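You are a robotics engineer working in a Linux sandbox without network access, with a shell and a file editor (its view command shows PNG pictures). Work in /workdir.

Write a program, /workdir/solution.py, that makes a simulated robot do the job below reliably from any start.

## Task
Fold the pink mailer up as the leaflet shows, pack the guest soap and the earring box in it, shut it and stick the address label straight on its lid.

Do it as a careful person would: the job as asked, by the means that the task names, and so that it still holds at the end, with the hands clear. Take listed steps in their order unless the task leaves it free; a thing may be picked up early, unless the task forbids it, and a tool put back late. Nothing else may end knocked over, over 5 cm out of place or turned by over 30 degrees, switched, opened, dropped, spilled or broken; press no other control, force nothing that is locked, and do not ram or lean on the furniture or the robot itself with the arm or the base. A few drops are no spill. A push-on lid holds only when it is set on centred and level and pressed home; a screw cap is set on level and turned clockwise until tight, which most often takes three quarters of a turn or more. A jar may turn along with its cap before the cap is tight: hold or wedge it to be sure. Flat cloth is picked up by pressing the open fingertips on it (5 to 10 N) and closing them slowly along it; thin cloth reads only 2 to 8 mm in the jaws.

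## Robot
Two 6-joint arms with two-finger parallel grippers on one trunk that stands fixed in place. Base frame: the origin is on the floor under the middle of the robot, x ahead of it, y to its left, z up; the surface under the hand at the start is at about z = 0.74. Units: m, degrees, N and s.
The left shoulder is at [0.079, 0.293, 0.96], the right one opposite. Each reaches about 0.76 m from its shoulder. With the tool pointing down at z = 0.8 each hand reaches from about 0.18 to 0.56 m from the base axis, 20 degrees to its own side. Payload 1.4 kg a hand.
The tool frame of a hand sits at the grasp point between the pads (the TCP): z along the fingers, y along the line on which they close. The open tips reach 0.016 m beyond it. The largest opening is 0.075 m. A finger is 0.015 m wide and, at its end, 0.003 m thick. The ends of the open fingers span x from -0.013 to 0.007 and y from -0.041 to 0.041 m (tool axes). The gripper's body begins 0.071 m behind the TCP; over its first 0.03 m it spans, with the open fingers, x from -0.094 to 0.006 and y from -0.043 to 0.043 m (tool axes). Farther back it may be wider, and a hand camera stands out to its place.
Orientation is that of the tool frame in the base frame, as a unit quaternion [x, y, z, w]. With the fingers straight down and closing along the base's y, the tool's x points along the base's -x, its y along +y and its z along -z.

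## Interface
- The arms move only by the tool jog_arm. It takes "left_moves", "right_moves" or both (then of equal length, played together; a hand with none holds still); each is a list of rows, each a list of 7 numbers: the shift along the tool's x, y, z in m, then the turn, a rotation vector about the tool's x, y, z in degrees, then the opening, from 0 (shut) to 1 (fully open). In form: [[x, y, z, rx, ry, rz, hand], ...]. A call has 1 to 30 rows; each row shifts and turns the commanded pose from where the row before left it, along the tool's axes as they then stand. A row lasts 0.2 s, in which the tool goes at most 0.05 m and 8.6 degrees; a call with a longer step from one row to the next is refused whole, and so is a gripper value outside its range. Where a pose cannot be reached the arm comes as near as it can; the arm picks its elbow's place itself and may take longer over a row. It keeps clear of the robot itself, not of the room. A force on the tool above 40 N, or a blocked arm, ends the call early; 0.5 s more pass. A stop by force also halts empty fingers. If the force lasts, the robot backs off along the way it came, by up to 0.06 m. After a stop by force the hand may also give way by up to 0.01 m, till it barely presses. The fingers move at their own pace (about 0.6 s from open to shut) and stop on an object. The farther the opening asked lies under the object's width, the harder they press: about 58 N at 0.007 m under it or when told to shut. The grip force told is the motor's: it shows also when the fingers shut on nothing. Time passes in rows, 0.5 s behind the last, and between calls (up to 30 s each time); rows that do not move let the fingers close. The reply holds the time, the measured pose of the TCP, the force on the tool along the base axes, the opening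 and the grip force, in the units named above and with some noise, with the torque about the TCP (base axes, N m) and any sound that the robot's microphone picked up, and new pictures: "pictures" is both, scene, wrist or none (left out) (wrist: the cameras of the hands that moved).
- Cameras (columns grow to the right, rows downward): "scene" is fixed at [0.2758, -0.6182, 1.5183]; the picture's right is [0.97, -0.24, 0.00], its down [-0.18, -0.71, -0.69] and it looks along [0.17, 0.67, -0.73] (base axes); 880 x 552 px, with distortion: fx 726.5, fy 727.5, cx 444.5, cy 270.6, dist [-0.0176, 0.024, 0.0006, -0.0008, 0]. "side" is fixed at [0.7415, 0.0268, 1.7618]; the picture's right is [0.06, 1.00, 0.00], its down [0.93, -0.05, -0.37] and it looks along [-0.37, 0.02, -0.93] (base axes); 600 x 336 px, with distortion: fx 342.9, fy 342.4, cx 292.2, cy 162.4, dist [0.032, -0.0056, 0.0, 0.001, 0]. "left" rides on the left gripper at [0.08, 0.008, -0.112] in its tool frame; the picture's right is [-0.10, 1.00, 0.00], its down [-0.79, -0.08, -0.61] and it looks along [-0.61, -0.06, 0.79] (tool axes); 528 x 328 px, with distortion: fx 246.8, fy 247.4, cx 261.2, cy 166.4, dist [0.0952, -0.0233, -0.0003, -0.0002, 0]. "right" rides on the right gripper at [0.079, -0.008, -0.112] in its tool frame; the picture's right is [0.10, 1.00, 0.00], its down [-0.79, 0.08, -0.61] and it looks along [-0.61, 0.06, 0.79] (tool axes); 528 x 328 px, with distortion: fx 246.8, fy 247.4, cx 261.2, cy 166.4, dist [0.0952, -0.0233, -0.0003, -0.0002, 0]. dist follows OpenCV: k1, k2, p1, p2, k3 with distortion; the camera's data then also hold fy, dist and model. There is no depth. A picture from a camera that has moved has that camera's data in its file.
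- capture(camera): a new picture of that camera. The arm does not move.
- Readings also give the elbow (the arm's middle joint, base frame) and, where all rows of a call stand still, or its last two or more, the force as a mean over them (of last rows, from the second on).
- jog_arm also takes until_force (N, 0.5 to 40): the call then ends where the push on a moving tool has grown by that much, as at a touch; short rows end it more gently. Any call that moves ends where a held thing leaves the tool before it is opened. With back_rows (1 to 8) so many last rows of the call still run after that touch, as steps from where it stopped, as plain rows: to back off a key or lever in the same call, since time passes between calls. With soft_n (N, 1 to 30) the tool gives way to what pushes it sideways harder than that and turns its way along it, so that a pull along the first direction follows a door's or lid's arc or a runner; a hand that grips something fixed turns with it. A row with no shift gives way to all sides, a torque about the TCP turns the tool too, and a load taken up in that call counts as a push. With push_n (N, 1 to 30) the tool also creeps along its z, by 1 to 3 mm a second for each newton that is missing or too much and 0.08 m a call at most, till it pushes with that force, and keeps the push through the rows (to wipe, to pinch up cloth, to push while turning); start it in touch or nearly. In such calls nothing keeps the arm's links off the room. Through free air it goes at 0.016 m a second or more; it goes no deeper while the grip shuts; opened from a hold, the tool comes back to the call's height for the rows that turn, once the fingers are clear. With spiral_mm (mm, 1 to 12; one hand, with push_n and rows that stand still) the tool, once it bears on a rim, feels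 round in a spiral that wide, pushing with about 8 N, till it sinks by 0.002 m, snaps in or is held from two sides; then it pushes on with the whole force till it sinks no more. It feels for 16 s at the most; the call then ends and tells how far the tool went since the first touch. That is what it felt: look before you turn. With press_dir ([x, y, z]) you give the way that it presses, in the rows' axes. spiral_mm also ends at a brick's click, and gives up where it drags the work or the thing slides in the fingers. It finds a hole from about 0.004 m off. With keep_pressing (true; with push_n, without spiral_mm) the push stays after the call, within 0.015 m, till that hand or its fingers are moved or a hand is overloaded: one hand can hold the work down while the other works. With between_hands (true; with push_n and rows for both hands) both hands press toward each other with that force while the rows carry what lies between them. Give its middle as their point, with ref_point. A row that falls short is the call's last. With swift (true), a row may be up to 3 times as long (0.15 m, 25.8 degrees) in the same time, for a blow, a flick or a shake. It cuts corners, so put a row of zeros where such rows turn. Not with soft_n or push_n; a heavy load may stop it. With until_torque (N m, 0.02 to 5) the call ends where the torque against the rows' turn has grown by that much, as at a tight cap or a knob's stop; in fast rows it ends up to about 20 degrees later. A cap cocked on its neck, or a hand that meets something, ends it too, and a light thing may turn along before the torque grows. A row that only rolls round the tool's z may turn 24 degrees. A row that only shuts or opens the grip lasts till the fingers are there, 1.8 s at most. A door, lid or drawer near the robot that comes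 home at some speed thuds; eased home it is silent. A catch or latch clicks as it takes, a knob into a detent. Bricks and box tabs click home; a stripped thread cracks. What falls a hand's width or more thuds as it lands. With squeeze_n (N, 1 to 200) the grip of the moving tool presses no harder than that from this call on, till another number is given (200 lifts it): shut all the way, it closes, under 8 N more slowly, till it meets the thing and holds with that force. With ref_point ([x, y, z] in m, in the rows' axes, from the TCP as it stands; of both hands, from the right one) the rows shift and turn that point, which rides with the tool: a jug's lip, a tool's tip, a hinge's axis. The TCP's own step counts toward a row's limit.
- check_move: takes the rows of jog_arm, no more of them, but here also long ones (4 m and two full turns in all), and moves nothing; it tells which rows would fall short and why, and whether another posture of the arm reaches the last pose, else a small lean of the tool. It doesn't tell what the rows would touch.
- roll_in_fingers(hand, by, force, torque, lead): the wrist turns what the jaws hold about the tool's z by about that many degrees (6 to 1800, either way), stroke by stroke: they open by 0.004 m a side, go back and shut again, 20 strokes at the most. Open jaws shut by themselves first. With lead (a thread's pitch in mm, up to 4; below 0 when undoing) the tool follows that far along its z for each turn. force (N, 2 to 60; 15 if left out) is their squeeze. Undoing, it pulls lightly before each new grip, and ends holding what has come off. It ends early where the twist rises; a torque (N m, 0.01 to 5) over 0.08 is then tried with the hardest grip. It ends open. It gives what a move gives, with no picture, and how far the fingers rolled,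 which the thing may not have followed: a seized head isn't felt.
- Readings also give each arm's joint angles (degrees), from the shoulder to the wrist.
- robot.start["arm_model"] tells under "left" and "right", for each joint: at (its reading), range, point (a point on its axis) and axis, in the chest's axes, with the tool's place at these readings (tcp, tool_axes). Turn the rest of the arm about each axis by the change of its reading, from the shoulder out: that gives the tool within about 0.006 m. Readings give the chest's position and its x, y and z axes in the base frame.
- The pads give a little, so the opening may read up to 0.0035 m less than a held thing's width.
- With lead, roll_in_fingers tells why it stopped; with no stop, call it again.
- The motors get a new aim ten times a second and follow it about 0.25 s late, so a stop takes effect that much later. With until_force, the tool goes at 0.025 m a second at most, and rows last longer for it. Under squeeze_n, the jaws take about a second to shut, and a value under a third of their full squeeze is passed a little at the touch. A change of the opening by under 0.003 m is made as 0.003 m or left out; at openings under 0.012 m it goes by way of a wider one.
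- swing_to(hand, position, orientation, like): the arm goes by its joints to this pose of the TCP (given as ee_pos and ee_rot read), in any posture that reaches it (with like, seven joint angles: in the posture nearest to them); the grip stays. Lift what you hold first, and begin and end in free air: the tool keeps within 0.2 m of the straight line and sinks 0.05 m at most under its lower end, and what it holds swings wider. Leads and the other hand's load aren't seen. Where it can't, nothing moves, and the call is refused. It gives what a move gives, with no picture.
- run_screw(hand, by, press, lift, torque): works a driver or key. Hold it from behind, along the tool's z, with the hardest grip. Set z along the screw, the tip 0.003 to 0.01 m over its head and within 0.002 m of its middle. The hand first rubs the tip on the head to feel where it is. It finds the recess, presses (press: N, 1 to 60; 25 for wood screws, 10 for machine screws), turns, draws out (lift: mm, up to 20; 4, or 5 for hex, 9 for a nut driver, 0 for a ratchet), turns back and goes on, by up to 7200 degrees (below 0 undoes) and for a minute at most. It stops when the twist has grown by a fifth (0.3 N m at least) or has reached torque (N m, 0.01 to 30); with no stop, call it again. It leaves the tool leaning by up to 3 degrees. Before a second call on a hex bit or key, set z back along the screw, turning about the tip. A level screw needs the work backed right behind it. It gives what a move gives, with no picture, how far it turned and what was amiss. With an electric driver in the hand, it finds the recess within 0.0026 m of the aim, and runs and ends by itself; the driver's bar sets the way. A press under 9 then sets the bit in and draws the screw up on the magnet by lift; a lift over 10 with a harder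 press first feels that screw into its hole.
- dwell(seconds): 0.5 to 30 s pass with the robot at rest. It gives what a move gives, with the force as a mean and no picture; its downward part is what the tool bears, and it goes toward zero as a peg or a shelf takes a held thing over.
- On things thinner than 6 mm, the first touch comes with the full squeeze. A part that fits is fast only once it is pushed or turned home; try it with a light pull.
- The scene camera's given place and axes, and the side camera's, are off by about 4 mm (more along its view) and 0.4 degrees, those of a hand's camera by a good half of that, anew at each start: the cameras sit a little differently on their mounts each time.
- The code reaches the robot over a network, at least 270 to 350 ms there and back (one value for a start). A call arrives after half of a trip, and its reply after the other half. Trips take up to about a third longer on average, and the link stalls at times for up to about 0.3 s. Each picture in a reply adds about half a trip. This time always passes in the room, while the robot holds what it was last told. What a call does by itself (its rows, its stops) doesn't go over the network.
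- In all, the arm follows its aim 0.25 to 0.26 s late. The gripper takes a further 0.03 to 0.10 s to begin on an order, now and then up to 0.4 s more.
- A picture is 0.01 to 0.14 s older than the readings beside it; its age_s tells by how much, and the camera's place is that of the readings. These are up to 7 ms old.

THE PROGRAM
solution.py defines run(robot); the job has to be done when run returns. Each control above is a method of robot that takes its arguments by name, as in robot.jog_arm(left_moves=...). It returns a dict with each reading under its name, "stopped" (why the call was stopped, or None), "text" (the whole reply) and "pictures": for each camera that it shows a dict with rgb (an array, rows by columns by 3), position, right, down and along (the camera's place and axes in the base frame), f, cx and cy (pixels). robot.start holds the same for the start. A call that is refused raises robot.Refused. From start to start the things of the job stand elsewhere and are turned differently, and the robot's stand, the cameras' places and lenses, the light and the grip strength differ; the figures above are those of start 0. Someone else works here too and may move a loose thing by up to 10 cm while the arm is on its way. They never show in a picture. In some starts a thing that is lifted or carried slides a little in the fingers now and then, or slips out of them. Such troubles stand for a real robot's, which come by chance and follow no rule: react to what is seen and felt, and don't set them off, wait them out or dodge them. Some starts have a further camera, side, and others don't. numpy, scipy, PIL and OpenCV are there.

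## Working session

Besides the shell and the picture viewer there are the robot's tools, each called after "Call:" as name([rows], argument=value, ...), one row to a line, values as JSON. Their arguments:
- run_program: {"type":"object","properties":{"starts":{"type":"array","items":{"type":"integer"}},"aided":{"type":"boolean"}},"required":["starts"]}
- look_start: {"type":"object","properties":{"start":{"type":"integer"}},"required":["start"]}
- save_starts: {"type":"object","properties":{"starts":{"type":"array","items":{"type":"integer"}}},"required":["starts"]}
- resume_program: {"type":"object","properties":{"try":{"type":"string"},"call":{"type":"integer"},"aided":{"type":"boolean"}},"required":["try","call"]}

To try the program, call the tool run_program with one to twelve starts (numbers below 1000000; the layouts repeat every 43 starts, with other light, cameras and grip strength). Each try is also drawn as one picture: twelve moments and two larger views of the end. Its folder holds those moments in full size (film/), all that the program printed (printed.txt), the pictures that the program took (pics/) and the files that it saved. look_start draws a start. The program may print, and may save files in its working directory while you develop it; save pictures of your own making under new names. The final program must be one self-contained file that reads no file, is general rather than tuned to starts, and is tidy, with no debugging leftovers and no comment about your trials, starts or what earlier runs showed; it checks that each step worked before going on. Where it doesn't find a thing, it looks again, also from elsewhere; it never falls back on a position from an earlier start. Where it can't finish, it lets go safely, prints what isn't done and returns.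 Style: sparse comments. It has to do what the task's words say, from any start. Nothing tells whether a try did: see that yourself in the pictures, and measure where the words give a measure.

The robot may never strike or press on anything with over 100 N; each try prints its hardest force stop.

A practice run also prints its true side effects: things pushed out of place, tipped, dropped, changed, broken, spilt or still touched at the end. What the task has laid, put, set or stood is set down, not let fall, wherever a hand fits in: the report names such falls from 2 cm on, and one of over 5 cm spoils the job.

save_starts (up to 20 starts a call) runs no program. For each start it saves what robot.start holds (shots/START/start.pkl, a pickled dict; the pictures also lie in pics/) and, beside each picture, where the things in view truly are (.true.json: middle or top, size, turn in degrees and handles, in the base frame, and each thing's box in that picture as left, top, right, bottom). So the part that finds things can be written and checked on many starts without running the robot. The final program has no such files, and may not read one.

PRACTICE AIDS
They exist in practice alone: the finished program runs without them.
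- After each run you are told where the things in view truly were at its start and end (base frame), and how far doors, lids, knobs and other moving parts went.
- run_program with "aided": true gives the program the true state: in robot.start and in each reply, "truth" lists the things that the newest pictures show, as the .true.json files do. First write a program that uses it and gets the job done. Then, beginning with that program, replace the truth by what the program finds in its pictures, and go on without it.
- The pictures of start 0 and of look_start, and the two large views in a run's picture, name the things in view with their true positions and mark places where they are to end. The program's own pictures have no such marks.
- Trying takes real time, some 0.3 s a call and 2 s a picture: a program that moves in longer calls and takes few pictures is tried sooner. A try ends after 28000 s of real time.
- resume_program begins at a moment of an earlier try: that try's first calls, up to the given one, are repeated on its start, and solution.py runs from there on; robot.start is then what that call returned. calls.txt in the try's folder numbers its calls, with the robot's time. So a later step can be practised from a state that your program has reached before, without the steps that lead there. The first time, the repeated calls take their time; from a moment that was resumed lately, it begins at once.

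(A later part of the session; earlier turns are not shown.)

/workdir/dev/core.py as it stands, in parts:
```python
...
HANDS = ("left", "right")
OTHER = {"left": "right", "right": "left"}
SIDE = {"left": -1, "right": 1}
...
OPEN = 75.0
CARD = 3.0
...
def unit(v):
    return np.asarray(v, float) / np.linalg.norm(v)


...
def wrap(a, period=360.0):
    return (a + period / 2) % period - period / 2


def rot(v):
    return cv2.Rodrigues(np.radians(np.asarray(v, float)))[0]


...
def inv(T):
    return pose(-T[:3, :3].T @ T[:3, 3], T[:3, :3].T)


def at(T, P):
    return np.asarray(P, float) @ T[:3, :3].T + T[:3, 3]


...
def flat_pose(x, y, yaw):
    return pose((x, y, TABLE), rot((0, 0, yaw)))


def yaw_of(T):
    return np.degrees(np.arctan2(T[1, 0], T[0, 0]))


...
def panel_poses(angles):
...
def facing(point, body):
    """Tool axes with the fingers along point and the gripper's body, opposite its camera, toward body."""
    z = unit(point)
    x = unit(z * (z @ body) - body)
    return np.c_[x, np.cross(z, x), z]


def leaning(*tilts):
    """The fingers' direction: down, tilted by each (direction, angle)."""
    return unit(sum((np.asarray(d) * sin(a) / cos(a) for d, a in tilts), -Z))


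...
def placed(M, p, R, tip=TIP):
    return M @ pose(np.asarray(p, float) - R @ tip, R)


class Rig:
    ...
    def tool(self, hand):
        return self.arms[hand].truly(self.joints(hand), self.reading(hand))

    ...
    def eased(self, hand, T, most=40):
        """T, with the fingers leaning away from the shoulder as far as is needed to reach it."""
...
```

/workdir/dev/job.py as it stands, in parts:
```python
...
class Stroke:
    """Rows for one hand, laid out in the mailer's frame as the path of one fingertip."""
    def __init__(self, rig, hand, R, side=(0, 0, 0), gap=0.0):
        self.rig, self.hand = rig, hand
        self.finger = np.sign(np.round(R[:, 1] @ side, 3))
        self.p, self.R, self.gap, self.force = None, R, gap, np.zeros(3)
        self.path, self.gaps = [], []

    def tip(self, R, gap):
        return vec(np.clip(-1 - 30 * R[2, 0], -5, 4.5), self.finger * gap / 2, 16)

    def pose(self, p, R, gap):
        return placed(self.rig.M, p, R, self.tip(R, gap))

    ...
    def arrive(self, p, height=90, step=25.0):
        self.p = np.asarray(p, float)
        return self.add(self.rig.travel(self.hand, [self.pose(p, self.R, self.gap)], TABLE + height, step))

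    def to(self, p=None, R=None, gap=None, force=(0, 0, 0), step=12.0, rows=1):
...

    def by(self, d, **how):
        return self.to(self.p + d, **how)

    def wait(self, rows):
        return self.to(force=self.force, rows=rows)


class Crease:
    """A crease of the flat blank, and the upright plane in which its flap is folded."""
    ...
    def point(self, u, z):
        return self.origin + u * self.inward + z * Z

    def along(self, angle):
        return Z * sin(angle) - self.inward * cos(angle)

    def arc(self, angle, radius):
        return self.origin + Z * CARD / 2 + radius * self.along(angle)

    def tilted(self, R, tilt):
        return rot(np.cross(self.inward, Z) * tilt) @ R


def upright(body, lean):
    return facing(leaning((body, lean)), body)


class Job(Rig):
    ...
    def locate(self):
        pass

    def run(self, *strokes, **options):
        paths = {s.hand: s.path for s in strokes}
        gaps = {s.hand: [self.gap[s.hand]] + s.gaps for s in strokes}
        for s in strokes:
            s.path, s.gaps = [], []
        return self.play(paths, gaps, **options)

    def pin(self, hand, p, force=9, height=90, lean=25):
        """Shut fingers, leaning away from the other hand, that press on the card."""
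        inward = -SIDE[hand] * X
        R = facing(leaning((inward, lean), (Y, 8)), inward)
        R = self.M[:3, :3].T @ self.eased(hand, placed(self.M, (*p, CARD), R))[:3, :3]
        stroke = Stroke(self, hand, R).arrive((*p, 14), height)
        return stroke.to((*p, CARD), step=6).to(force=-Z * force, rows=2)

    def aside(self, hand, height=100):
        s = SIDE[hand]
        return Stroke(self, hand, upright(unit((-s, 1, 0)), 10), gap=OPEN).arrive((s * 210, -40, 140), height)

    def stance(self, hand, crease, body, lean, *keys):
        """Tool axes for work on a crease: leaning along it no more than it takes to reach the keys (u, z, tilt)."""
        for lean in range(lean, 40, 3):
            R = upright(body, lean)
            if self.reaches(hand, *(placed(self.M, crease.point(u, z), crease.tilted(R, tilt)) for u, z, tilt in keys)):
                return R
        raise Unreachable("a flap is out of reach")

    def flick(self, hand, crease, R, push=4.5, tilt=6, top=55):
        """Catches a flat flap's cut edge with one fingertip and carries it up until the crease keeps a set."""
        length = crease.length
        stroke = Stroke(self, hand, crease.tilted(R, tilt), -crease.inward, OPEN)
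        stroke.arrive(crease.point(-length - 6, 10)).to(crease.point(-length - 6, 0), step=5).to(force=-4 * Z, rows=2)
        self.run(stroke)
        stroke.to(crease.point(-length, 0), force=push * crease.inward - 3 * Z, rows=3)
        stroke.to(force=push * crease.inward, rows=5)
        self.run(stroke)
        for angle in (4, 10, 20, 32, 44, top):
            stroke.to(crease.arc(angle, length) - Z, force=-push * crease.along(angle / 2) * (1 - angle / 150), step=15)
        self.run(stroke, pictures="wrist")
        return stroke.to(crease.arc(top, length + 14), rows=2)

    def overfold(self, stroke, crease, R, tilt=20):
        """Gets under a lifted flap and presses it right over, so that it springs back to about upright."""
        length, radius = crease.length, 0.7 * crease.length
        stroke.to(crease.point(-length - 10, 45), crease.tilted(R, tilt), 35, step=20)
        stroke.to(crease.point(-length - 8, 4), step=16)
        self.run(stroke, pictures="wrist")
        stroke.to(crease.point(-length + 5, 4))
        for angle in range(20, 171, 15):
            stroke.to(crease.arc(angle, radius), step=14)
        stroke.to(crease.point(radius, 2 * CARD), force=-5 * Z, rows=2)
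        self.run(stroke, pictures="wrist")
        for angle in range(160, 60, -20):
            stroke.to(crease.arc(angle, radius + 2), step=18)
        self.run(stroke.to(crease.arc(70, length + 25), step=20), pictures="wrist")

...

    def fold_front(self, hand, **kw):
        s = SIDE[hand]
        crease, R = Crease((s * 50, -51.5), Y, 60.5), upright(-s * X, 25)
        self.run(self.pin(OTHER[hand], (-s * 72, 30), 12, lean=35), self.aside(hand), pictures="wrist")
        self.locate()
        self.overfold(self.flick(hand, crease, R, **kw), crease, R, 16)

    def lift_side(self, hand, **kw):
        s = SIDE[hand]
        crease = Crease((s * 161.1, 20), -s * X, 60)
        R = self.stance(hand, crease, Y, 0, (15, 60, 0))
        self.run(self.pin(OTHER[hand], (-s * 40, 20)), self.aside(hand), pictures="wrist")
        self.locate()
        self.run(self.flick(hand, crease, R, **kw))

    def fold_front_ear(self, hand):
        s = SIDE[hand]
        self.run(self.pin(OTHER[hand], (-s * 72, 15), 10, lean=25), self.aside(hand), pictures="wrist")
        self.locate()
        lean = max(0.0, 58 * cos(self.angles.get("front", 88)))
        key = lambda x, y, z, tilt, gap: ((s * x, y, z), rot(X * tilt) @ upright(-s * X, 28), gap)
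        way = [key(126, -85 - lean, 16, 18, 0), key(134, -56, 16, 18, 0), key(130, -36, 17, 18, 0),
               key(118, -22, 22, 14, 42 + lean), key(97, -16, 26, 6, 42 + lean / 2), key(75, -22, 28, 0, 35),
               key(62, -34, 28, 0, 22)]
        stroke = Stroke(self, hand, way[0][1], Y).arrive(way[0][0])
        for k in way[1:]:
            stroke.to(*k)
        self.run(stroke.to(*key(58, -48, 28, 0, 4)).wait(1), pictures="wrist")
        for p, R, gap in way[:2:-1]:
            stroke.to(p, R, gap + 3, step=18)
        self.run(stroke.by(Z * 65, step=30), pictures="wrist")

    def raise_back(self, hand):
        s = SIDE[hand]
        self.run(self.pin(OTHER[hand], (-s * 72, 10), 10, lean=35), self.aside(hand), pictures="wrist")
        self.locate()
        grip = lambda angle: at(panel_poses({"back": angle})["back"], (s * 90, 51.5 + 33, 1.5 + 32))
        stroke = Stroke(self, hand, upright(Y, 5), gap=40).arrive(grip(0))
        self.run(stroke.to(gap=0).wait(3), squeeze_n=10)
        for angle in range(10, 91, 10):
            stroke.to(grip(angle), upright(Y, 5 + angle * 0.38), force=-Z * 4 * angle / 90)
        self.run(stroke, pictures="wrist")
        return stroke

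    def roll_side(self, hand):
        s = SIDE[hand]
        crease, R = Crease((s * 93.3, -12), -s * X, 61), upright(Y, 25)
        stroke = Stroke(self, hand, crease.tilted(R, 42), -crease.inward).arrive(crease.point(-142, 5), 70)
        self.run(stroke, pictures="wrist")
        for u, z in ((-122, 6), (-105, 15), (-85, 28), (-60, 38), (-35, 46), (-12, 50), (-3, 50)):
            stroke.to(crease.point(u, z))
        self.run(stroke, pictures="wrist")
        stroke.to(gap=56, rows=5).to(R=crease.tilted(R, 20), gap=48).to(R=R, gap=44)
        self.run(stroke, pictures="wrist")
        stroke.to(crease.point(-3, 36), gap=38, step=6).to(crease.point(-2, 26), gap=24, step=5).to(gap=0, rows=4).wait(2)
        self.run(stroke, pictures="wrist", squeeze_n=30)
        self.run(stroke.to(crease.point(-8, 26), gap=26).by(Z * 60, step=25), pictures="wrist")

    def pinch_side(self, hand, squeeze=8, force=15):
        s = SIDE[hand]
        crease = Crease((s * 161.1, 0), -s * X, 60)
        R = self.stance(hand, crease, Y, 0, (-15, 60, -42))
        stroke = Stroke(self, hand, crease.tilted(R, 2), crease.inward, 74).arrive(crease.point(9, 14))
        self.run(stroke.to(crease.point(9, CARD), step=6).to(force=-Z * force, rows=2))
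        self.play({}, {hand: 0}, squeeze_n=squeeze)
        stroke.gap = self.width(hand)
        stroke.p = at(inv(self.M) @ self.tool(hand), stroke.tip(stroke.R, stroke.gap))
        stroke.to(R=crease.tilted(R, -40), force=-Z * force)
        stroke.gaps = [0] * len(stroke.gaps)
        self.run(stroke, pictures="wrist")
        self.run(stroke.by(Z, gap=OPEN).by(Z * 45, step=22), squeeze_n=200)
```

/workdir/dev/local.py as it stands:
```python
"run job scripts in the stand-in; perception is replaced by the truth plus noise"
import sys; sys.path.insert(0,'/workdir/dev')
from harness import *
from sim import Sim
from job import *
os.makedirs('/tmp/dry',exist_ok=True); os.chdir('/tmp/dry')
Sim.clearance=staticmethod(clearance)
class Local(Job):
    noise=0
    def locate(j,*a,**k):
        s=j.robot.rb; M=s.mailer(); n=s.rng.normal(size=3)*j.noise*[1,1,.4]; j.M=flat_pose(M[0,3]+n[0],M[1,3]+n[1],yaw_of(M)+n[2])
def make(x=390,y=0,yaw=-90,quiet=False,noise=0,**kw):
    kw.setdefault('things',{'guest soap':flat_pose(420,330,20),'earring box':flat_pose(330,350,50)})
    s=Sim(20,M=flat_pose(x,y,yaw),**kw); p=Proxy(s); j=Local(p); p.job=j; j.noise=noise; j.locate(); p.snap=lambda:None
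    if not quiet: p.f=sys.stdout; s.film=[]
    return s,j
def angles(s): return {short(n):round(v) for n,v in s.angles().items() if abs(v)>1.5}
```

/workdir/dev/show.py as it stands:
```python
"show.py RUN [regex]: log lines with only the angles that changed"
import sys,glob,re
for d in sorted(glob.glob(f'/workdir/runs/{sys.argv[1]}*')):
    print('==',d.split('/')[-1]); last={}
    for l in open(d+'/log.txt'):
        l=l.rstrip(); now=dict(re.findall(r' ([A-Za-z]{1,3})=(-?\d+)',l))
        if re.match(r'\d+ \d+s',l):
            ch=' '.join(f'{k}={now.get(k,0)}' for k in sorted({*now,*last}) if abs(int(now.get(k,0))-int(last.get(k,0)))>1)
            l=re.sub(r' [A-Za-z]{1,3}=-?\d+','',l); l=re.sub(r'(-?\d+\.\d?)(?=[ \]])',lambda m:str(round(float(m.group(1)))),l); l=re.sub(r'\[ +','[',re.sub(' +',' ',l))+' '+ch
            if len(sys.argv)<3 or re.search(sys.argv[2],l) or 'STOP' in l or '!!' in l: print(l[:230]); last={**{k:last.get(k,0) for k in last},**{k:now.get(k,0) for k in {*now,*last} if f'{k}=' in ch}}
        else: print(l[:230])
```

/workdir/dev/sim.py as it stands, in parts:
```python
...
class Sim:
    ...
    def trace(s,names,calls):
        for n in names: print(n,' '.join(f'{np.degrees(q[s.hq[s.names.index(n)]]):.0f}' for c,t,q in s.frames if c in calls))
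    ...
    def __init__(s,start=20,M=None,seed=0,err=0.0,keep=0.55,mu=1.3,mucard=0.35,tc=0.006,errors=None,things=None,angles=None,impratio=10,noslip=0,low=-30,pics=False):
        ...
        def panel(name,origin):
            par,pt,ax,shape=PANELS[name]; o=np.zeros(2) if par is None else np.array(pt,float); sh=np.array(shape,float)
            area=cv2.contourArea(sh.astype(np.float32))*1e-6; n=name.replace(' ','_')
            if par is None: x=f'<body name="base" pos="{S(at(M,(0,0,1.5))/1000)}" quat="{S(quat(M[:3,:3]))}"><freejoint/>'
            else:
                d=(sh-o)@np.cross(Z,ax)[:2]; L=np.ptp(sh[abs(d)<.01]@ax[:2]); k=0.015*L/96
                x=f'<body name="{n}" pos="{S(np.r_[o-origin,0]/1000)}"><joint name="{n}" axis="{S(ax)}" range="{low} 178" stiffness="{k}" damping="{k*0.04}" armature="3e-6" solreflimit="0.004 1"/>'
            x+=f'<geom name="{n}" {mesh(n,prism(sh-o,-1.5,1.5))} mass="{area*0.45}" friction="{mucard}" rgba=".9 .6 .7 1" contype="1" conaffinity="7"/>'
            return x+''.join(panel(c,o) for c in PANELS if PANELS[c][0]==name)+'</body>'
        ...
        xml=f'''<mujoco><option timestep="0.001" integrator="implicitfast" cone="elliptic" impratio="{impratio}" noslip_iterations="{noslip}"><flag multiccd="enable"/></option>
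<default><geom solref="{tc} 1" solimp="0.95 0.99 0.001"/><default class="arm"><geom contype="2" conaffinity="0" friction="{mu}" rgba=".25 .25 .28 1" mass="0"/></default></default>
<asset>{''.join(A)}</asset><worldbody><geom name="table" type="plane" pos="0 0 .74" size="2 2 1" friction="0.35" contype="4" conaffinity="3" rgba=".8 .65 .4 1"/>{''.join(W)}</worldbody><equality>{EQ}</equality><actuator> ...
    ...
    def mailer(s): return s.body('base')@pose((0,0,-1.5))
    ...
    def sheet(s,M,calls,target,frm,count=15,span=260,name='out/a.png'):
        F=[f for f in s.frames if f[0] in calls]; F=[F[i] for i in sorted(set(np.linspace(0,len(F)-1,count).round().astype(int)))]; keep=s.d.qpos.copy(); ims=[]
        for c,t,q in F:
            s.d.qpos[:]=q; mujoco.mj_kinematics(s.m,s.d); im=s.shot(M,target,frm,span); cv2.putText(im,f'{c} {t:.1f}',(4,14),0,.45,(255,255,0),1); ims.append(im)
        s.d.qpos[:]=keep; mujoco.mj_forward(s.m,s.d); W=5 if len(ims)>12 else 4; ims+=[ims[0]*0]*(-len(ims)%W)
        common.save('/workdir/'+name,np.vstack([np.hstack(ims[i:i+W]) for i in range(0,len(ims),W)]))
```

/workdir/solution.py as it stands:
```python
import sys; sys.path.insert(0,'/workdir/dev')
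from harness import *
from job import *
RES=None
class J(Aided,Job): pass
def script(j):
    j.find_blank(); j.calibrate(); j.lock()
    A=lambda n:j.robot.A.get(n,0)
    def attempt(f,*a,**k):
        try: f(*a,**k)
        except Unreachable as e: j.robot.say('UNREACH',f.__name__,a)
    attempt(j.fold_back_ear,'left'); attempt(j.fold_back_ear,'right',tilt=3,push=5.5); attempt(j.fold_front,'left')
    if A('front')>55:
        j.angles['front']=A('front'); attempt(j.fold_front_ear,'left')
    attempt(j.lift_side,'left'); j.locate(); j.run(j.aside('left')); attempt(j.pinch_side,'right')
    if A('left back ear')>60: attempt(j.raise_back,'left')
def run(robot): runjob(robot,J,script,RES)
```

```bash
cd /workdir
sed -i 's/range="{low} 178"/range="{low} 172"/; s/low=-30/low=0/' dev/sim.py
python3 - <<'EOF'
s=open('dev/job.py').read()
a=s.index("    def flick(self"); b=s.index("    def overfold(self")
s=s[:a]+'''    def flick(self, hand, crease, R, push=5.5, tilt=4, top=55):
        """Catches a flat flap's cut edge with one fingertip and carries it up until the crease keeps a set."""
        length = crease.length
        stroke = Stroke(self, hand, crease.tilted(R, tilt), -crease.inward, OPEN)
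        stroke.arrive(crease.point(-length - 6, 10)).to(crease.point(-length - 6, -3), force=-3 * Z, step=5)
        self.run(stroke.wait(1))
        stroke.touched(0)
        stroke.to(crease.point(-length, -2.5), force=push * crease.inward, rows=2)
        stroke.to(crease.point(-length, 2), force=push * crease.inward, rows=9)
        self.run(stroke)
        for angle in (6, 12, 21, 32, *range(44, top + 1, 11)):
            stroke.to(crease.arc(angle, length) - Z, force=-push * crease.along(angle / 2) * (1 - angle / 150), step=15)
        self.run(stroke, pictures="wrist")
        return stroke.to(crease.arc(top, length + 14), rows=2)

'''+s[b:]
s=s.replace("""        self.path, self.gaps = [], []

    def tip""","""        self.path, self.gaps = [], []
        self.floor = 0.0

    def tip""")
s=s.replace("return placed(self.rig.M, p, R, self.tip(R, gap))","return placed(self.rig.M, p + self.floor * Z, R, self.tip(R, gap))")
s=s.replace("""    def by(self""","""    def reached(self):
        return at(inv(self.rig.M) @ self.rig.tool(self.hand), self.tip(self.R, self.gap)) - self.floor * Z

    def touched(self, height):
        \"\"\"Takes heights from here on from the surface that the fingertip presses on.\"\"\"
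        error = self.reached()[2] - height
        self.floor, self.p = self.floor + error, self.p - error * Z

    def by(self""")
a=s.index("    def fold_front(self"); b=s.index("    def fold_front_ear(self")
s=s[:a]+'''    def fold_front(self, hand, **kw):
        s = SIDE[hand]
        crease, R = Crease((s * 35, -51.5), Y, 60.5), upright(-s * X, 5)
        self.run(self.pin(OTHER[hand], (0, 135), 12, lean=25), self.aside(hand), pictures="wrist")
        self.locate()
        stroke = self.flick(hand, crease, R, **kw)
        self.run(stroke, self.pin(OTHER[hand], (-s * 130, 20), 10, height=75))
        crease = Crease((s * 45, -51.5), Y, 60.5)
        self.overfold(stroke, crease, upright(-s * X, 15), 16)

    def lift_side(self, hand, **kw):
        s = SIDE[hand]
        crease = Crease((s * 157.7, 24), -s * X, 63.3)
        R = self.stance(hand, crease, Y, 0, (20, 60, 0))
        self.run(self.pin(OTHER[hand], (-s * 50, 20)), self.aside(hand), pictures="wrist")
        self.locate()
        self.run(self.flick(hand, crease, R, top=66, **kw), pictures="wrist")

'''+s[b:]
a=s.index("    def raise_back(self"); b=s.index("    def roll_side(self")
s=s[:a]+'''    def swing_back_wall(self, hand, start, end, lean):
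        """Takes a back ear by its faces and turns it about the back wall's crease."""
        grip = lambda angle: at(panel_poses({"back": angle})["back"], (SIDE[hand] * 88.5, 51.5 + 33, 1.5 + 31))
        stroke = Stroke(self, hand, upright(Y, lean), gap=40).arrive(grip(start), 110)
        self.run(stroke.to(gap=0).wait(1), squeeze_n=15)
        for angle in np.linspace(start, end, 8)[1:]:
            stroke.to(grip(angle), upright(Y, lean + angle - start))
        self.run(stroke, pictures="wrist")
        return stroke

    def raise_back(self, hand):
        self.run(self.aside(OTHER[hand]), self.aside(hand), pictures="wrist")
        self.locate()
        first = self.swing_back_wall(OTHER[hand], 0, 45, 3)
        self.locate()
        grip = lambda angle: at(panel_poses({"back": angle})["back"], (SIDE[hand] * 88.5, 51.5 + 33, 1.5 + 31))
        stroke = Stroke(self, hand, upright(Y, 0), gap=40).arrive(grip(45), 110)
        self.run(stroke.to(gap=0).wait(1), squeeze_n=15)
        self.run(first.to(gap=40).wait(2).by(-first.R[:, 2] * 50, step=20), squeeze_n=200)
        for angle in np.linspace(45, 90, 8)[1:]:
            stroke.to(grip(angle), upright(Y, angle - 45))
        self.run(stroke.to(force=-Z * 3), self.aside(OTHER[hand]), pictures="wrist")
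        return stroke

'''+s[b:]
s=s[:s.index("    def pinch_side")]
open('dev/job.py','w').write(s)
EOF
cat > /tmp/t1.py <<'EOF'
import sys; sys.path.insert(0,'/workdir/dev')
from local import *
s,j=make(390,0,-90,impratio=3,angles={'left back ear':93,'right back ear':93})
j.fold_front('left'); j.fold_front_ear('left'); j.fold_front_ear('right'); j.lift_side('right'); j.raise_back('left'); j.locate(); j.roll_side('right')
s.trace(['right wall','right top','right inner'],[j.robot.n-3,j.robot.n-2,j.robot.n-1])
EOF
python3 /tmp/t1.py > /tmp/o.txt 2>&1; mkdir -p runs/zz; cp /tmp/o.txt runs/zz/log.txt; python3 dev/show.py zz
```

```text
== zz
1 5s fold_front:205 l[-209 -38 140] F[0 0 0] w75 r[-2 133 5] F[0 0 12] w-2 M(0,-0,-0) !! hits: r.f0>lid r.f1>lid LBE=93 RBE=93
2 9s flick:169 l[-32 -83 3] F[0 0 11] w75 M(-0,0,0) !! hits: l.f1>table r.f0>lid r.f1>lid NEAR (26, 'j4', 'fore', 5) 
3 12s flick:173 l[-33 -72 4] F[0 -4 0] w75 M(-1,2,-0) !! hits: l.f1>front l.f1>table r.f0>lid r.f1>lid 
4 14s flick:176 l[-32 -46 54] F[0 -2 3] w75 M(-1,4,-0) !! hits: l.f1>front r.f0>lid r.f1>lid NEAR (14, 'j4', 'fore', 5) F=54
5 19s fold_front:208 l[-32 -53 65] F[0 0 0] w75 r[127 18 5] F[0 0 9] w-2 M(-0,2,-1) !! hits: l.f1>front r.f0>RW r.f0>lid r.f1>RW r.f1>lid NEAR (22, 'j4', 'fore', 0) F=21
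6 21s overfold:184 l[-40 -106 11] F[0 0 0] w35 M(-0,2,-1) !! hits: l.f0>front r.f0>RW r.f1>RW F=16 RT=2
7 25s overfold:189 l[-39 7 18] F[-1 -3 15] w35 M(-1,7,-2) !! hits: l.f0>front l.f1>front r.f0>RW r.f1>RW F=165 LFE=-2 RFE=-2
8 28s overfold:192 l[-36 -63 88] F[0 0 0] w35 M(-1,9,-3) !! hits: l.f1>front r.f0>RW r.f1>RW F=86 LFE=0 RFE=0
9 31s fold_front_ear:222 l[-208 -34 140] F[0 0 0] w75 r[67 12 6] F[0 0 9] w-2 M(-0,9,-3) !! hits: r.f0>RW r.f0>base r.f1>RW r.f1>base RT=0
10 38s fold_front_ear:232 l[-56 -50 30] F[-1 1 0] w5 M(0,0,0) !! hits: l.f0>LFE l.f1>front r.f0>base r.f1>base F=90 LFE=176
11 41s fold_front_ear:235 l[-111 -46 83] F[0 0 0] w47 M(0,0,0) !! hits: l.f0>LFE l.f1>front r.f0>base r.f1>base F=86 LFE=92
12 44s fold_front_ear:222 l[-67 12 6] F[0 0 9] w-2 r[204 -34 140] F[0 0 0] w75 M(1,-1,0) !! hits: l.f0>base l.f1>LFE l.f1>base r.f0>base r.f1>base 
13 51s fold_front_ear:232 r[56 -50 30] F[1 0 1] w5 M(-1,0,0) !! hits: l.f0>base l.f1>LFE l.f1>base r.f0>front r.f1>RFE F=90 LFE=94 RFE=176
14 54s fold_front_ear:235 r[111 -46 83] F[0 0 0] w47 M(-1,0,0) !! hits: l.f0>base l.f1>LFE l.f1>base r.f0>front r.f1>RFE F=87 LFE=92 RFE=92
15 57s lift_side:216 l[-45 17 6] F[0 0 8] w-2 r[204 -35 142] F[0 0 0] w75 M(-1,-1,0) !! hits: l.f0>base l.f1>base 
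16 61s flick:169 r[188 23 3] F[0 0 8] w75 M(0,0,0) !! hits: l.f0>base l.f1>base r.f1>table 
17 64s flick:173 r[181 23 4] F[4 0 0] w75 M(-2,0,0) !! hits: l.f0>base l.f1>base r.f1>RI r.f1>table 
18 67s flick:176 r[141 26 61] F[1 0 1] w75 M(-3,1,0) !! hits: l.f0>base l.f1>base r.f1>RI RI=67 RT=2
19 68s lift_side:218 r[149 25 73] F[0 0 0] w75 M(-3,1,0) !! hits: l.f0>base l.f1>base r.f1>RI RI=30 RT=0
20 71s raise_back:248 l[-204 -34 140] F[0 0 0] w75 r[206 -39 140] F[0 0 0] w75 M(-4,0,0) !! hits: l.f0>base l.f1>base 
21 75s swing_back_wall:241 r[89 85 35] F[0 0 1] w2 M(-1,0,0) !! hits: r.f0>RBE r.f1>RBE RBE=90
22 78s swing_back_wall:244 r[89 54 48] F[0 0 0] w2 M(-1,-7,0) !! hits: r.f0>RBE r.f1>RBE B=34
23 81s raise_back:254 l[-89 52 49] F[0 0 0] w2 M(1,-8,-0) !! hits: l.f0>LBE l.f1>LBE r.f0>RBE r.f1>RBE B=22 LBE=91
24 84s raise_back:255 r[86 20 84] F[0 0 0] w40 M(1,-14,-0) !! hits: l.f0>LBE l.f1>LBE r.f0>RBE r.f1>RBE B=15 RBE=93
25 86s raise_back:258 l[-88 30 44] F[0 0 4] w2 r[207 -34 140] F[0 0 0] w75 M(3,-14,0) !! hits: l.f0>LBE l.f1>LBE B=43
26 90s roll_side:265 r[238 -8 6] F[0 0 0] w-2 M(-2,-1,-0) !! hits: l.f0>LBE l.f1>LBE B=48
27 94s roll_side:268 r[98 -10 52] F[0 0 0] w-2 M(-4,-3,-1) !! hits: l.f0>LBE l.f1>LBE r.f0>RI r.f1>RI F=76 RBE=102 RFE=115 RI=64 RT=75 RW=32
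28 97s roll_side:270 r[72 -6 54] F[0 0 0] w44 M(-3,-4,-1) !! hits: l.f0>LBE l.f1>LBE r.f1>RI B=45 F=86 RBE=93 RFE=92 RI=66 RT=73 RW=21
29 101s roll_side:272 r[94 -6 28] F[0 0 0] w2 M(3,-5,1) !! hits: l.f0>LBE l.f1>LBE r.f0>RFE r.f1>RFE r.f1>RI B=43 LBE=89 RFE=89 RI=43 RT=39 RW=0
30 103s roll_side:273 r[87 -6 87] F[0 0 0] w26 M(2,-7,0) !! hits: l.f0>LBE l.f1>LBE r.f0>RFE r.f1>RFE B=41 RFE=92
right wall 0 0 0 0 0 -0 0 -0 0 1 3 6 11 18 27 33 35 32 30 30 29 26 25 24 23 22 23 23 23 23 23 22 22 21 21 21 20 16 13 10 9 7 6 3 1 -0 0 0 0 0 1
right top -0 -0 -0 -0 -0 1 7 13 23 34 43 51 58 65 77 79 77 75 75 75 75 75 74 74 74 75 74 74 74 73 73 73 74 73 73 73 74 75 77 78 79 80 80 80 80 79 38 39 39 39 39
right inner 30 30 30 30 30 35 41 46 52 54 57 60 62 63 60 62 63 64 64 65 65 65 66 66 66 67 66 66 65 65 66 66 66 66 66 66 66 69 72 76 78 81 83 84 85 86 43 43 43 43 43
```

```bash
cd /workdir && python3 - <<'EOF'
s=open('dev/sim.py').read()
s=s.replace('''<geom contype="2" conaffinity="0" friction="{mu}"''','''<geom contype="2" conaffinity="0" condim="4" friction="{mu} {spin}"''').replace("low=0,","low=0,spin=0.01,")
open('dev/sim.py','w').write(s)
s=open('dev/job.py').read()
s=s[:s.index("    def roll_side(self")]+'''    def roll_side(self, hand):
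        s = SIDE[hand]
        crease, R = Crease((s * 93.3, -12), -s * X, 61), upright(Y, 25)
        stroke = Stroke(self, hand, crease.tilted(R, 42), crease.inward).arrive(crease.point(-140, 8), 70)
        self.run(stroke, pictures="wrist")
        for u, z, tilt, gap in ((-118, 9, 42, 0), (-100, 20, 42, 0), (-82, 38, 42, 30), (-62, 57, 42, 58),
                                (-35, 74, 42, 66), (-5, 82, 42, 66), (20, 80, 42, 62), (36, 72, 42, 54)):
            stroke.to(crease.point(u, z), crease.tilted(R, tilt), gap)
        self.run(stroke, pictures="wrist")
        for u, z, tilt, gap in ((42, 55, 24, 49), (36, 38, 8, 39), (25, 29, 0, 27)):
            stroke.to(crease.point(u, z), crease.tilted(R, tilt), gap)
        self.run(stroke, pictures="wrist")
        self.run(stroke.to(crease.point(4, 27), gap=0, rows=4).wait(2), pictures="wrist", squeeze_n=30)
        self.run(stroke.to(crease.point(17, 27), gap=27).by(Z * 60, step=25), pictures="wrist")
'''
s=s.replace("(0, 135), 12, lean=25)","(-s * 15, 150), 12, lean=30)")
open('dev/job.py','w').write(s)
EOF
cat > /tmp/t1.py <<'EOF'
import sys; sys.path.insert(0,'/workdir/dev')
from local import *
s,j=make(390,0,-90,impratio=5,angles={'left back ear':92,'right back ear':92,'front':86,'left front ear':92,'right front ear':92,'right inner':15,'right top':8,'left inner':20})
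j.raise_back('left'); j.locate(); j.roll_side('right')
s.trace(['right wall','right top','right inner'],[j.robot.n-3,j.robot.n-2,j.robot.n-1])
s.sheet(j.M,range(8,11),(90,0,60),(0.15,-1,0.25),12,300)
EOF
cat > dev/lo.sh <<'EOF'
python3 $1 > /tmp/o.txt 2>&1; cp /tmp/o.txt /workdir/runs/zz/log.txt; python3 /workdir/dev/show.py zz "${2:-.}" | sed -E 's/([lr])\.f[01]>/\1>/g; s/([lr]>[A-Za-z]+) (([lr]>[A-Za-z]+ )*)\1 /\1 \2/g; s/([lr]>[A-Za-z]+) (([lr]>[A-Za-z]+ )*)\1 /\1 \2/g; s/!! hits://'
EOF
sh dev/lo.sh /tmp/t1.py
```

```text
== zz
1 2s raise_back:248 l[-209 -38 140] F[0 0 0] w75 r[208 -38 140] F[0 0 0] w75 M(-0,-0,-0) F=87 LBE=92 LFE=92 LI=17 RBE=92 RFE=92 RI=12 RT=5
2 6s swing_back_wall:241 r[89 85 35] F[0 0 0] w2 M(-1,-0,0)  r>RBE RBE=90
3 8s swing_back_wall:244 r[88 54 48 ] F[0 0 0] w2 M(-2,-3,-0)  r>RBE B=38
4 12s raise_back:254 l[-89 52 49] F[1 0 0] w2 M(1,-4,-0)  l>LBE r>RBE B=32 LBE=90
5 14s raise_back:255 r[86 21 84] F[0 0 0] w40 M(-1,-7,-0)  l>LBE r>RBE B=28 RBE=92
6 17s raise_back:258 l[-86 25 39] F[1 0 1] w2 r[207 -34 140] F[0 0 0] w75 M(5,-1,1)  l>LBE B=70
7 21s roll_side:265 r[236 -8 9 ] F[0 0 0] w-2 M(-5,-2,-2)  l>LBE B=73
8 26s roll_side:269 r[79 -10 56] F[0 0 0] w54 M(-9,-7,-4)  l>LBE r>RI LBE=93 RI=44 RT=52 RW=78
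9 29s roll_side:272 r[77 -5 33] F[0 0 0] w27 M(-6,-5,-2)  l>LBE r>RI r>RW LBE=91 RBE=89 RI=101 RW=89
10 31s roll_side:273 r[89 -2 31] F[2 0 6] w7 M(-2,-4,-1)  l>LBE r>RI r>RT r>RW RFE=90 RI=135 RT=45
11 33s roll_side:274 r[88 -6 88] F[0 0 0] w27 M(-4,-6,-2)  l>LBE r>RI r>RT r>RW B=71 RBE=92 RFE=92 RI=72 RT=28 RW=40
right wall 0 0 0 0 0 0 1 3 5 8 13 18 23 29 36 40 46 52 58 63 69 74 78 78 78 78 78 79 82 86 88 87 88 88 89 89 89 89 89 89 90 90 90 90 90 90 90
right top 5 5 5 5 8 14 18 21 24 28 32 35 38 40 40 43 45 46 46 46 47 50 52 52 52 52 53 56 52 44 37 54 57 56 55 53 53 53 53 53 54 54 49 45 45 45 44
right inner 12 12 12 12 18 22 25 28 30 32 33 35 36 36 36 38 40 40 40 40 40 42 43 44 44 44 44 47 57 67 80 74 79 90 99 101 101 101 101 111 119 126 131 134 135 135 135
```

```bash
cd /workdir && cat >> dev/job.py <<'EOF'

    def slide(self, way, force=7):
        """Two fingertips press on the blank and take it through the places in way."""
        moves = [inv(self.M) @ M for M in way]
        across = self.M[:3, :3].T @ rot(-Z * yaw_of(moves[-1]) / 2) @ -Y
        strokes = []
        for hand, s in SIDE.items():
            p = s * 88 * across + Z * CARD
            tips = [at(M, p) for M in way]
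            far = max(tips, key=lambda t: np.linalg.norm((t - self.arms[hand].points[0])[:2]))
            R = facing(leaning((-s * across, 22)), -s * across)
            R = self.M[:3, :3].T @ self.eased(hand, pose(far + Z * 30, self.M[:3, :3] @ R))[:3, :3]
            strokes.append(Stroke(self, hand, R).arrive(p + Z * 12).to(p - Z * 3, force=-3 * Z, step=6).wait(1))
        self.run(*strokes)
        for stroke in strokes:
            stroke.touched(CARD)
            p, R = stroke.p * (1, 1, 0) + Z * CARD, stroke.R
            for T in moves:
                lead = 0.33 * force * unit(at(T, p) - stroke.p * (1, 1, 0) - Z * CARD + 1e-6)
                stroke.to(at(T, p), rot(Z * yaw_of(T) / 2) @ R, force=lead - force * Z, step=40)
            stroke.to(force=-force * Z, rows=2).to(rows=2).by(Z * 30, step=15)
        self.run(*strokes)
        self.M = way[-1]

    def bring(self, goal):
        for _ in range(6):
            turn = wrap(yaw_of(goal) - yaw_of(self.M))
            shift = goal[:3, 3] - self.M[:3, 3]
            if abs(turn) < 5 and np.linalg.norm(shift[:2]) < 15:
                return
            parts = max(1, np.ceil(abs(turn) / 68))
            count = int(max(abs(turn) / parts / 5, np.linalg.norm(shift) / 12, 2))
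            self.slide([pose(self.M[:3, 3] + s * shift, rot(Z * s * turn / parts) @ self.M[:3, :3])
                        for s in np.arange(1, count + 1) / count])
            self.run(*map(self.aside, HANDS), pictures="wrist")
            self.locate()
EOF
python3 - <<'EOF'
s=open('/workdir/dev/job.py').read()
s=s.replace("""        s = SIDE[hand]
        return Stroke(self, hand, upright(unit((-s, 1, 0)), 10), gap=OPEN).arrive((s * 210, -40, 140), height)""","""        s, square = SIDE[hand], inv(self.M) @ flat_pose(*self.M[:2, 3], -90)
        T = self.eased(hand, placed(self.M @ square, (s * 210, -40, 140), upright(unit((-s, 1, 0)), 10)))
        return Stroke(self, hand, self.M[:3, :3].T @ T[:3, :3], gap=OPEN).arrive(at(square, (s * 210, -40, 140)), height)""")
open('/workdir/dev/job.py','w').write(s)
EOF
cat > /tmp/t1.py <<'EOF'
import sys; sys.path.insert(0,'/workdir/dev')
from local import *
s,j=make(470,-40,64,impratio=5,things={'guest soap':flat_pose(420,530,20),'earring box':flat_pose(330,550,50)})
j.bring(flat_pose(400,30,-90)); print(s.mailer()[:3,3],yaw_of(s.mailer()))
EOF
sh dev/lo.sh /tmp/t1.py
```

```text
== zz
1 6s slide:289 l[53 67 5] F[0 1 9] w-2 r[-54 -64 5 ] F[0 0 6] w-2 M(-0,-0,-0)  l>back r>front NEAR (14, 'body', 'body', 8) 
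2 10s slide:297 l[117 91 33] F[0 0 0] w-2 r[-50 93 34] F[0 0 0] w-2 M(32,87,-45)  l>back r>front 
3 13s bring:310 l[11 207 140] F[0 0 0] w75 r[-78 -191 140] F[0 0 0] w75 M(5,-5,7) 
4 17s slide:289 l[-11 84 5 ] F[-1 2 11] w-2 r[9 -85 5 ] F[0 0 6] w-2 M(0,-0,0)  l>back r>front 
5 21s slide:297 l[60 61 33] F[0 0 0] w-2 r[-64 -53 34] F[0 0 0] w-2 M(-4,5,-41)  l>back r>front 
6 24s bring:310 l[-146 146 140] F[0 0 0] w75 r[90 -186 140] F[0 0 0] w75 M(0,1,14) 
7 28s slide:289 l[-54 66 5 ] F[-2 0 11] w-2 r[52 -68 5 ] F[0 -1 7] w-2 M(0,-0,0)  l>back r>front 
8 32s slide:297 l[-5 83 33] F[0 0 0] w-2 r[8 -83 33] F[0 0 0] w-2 M(1,0,-26)  l>back r>front 
9 34s bring:310 l[-188 86 140] F[0 0 0] w75 r[150 -142 140] F[0 0 0] w75 M(1,2,8) 
10 39s slide:289 l[-80 31 5] F[-2 0 11] w-2 r[79 -33 5 ] F[0 -1 7] w-2 M(0,0,-0)  l>base r>base 
11 42s slide:297 l[-36 76 33] F[0 0 0] w-2 r[37 -76 34] F[0 0 0] w-2 M(0,0,-35)  l>base r>base 
12 45s bring:310 l[-204 -34 140] F[0 0 0] w75 r[204 -34 140] F[0 0 0] w75 M(-0,2,7) 
13 49s slide:289 l[-86 4 5 ] F[-1 -1 10] w-2 r[86 -7 5 ] F[1 -1 8] w-2 M(0,0,0)  l>base r>base 
14 52s slide:297 l[-82 15 33] F[0 0 0] w-2 r[83 -15 33] F[0 0 0] w-2 M(-0,1,-4)  l>base r>base 
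15 55s bring:310 l[-204 -34 140] F[0 0 0] w75 r[204 -34 140] F[0 0 0] w75 M(-1,3,3) 
[402.7  30.6 740. ] -86.77716911035907
```

```bash
cd /workdir && wc -l dev/*.py solution.py
```

```text
    24 dev/common.py
   595 dev/core.py
     4 dev/dry.py
    96 dev/exp.py
    29 dev/fric.py
    26 dev/geom.py
   120 dev/harness.py
   311 dev/job.py
   155 dev/job_old.py
    24 dev/kfit.py
    24 dev/kin.py
    74 dev/lib.py
    17 dev/local.py
    59 dev/outl.py
    16 dev/replay.py
    20 dev/sheet.py
    11 dev/show.py
   140 dev/sim.py
    22 dev/stiff.py
    15 dev/summ.py
    26 dev/t_fing.py
    15 dev/t_fing2.py
    35 dev/wfit.py
    17 solution.py
  1875 total
```

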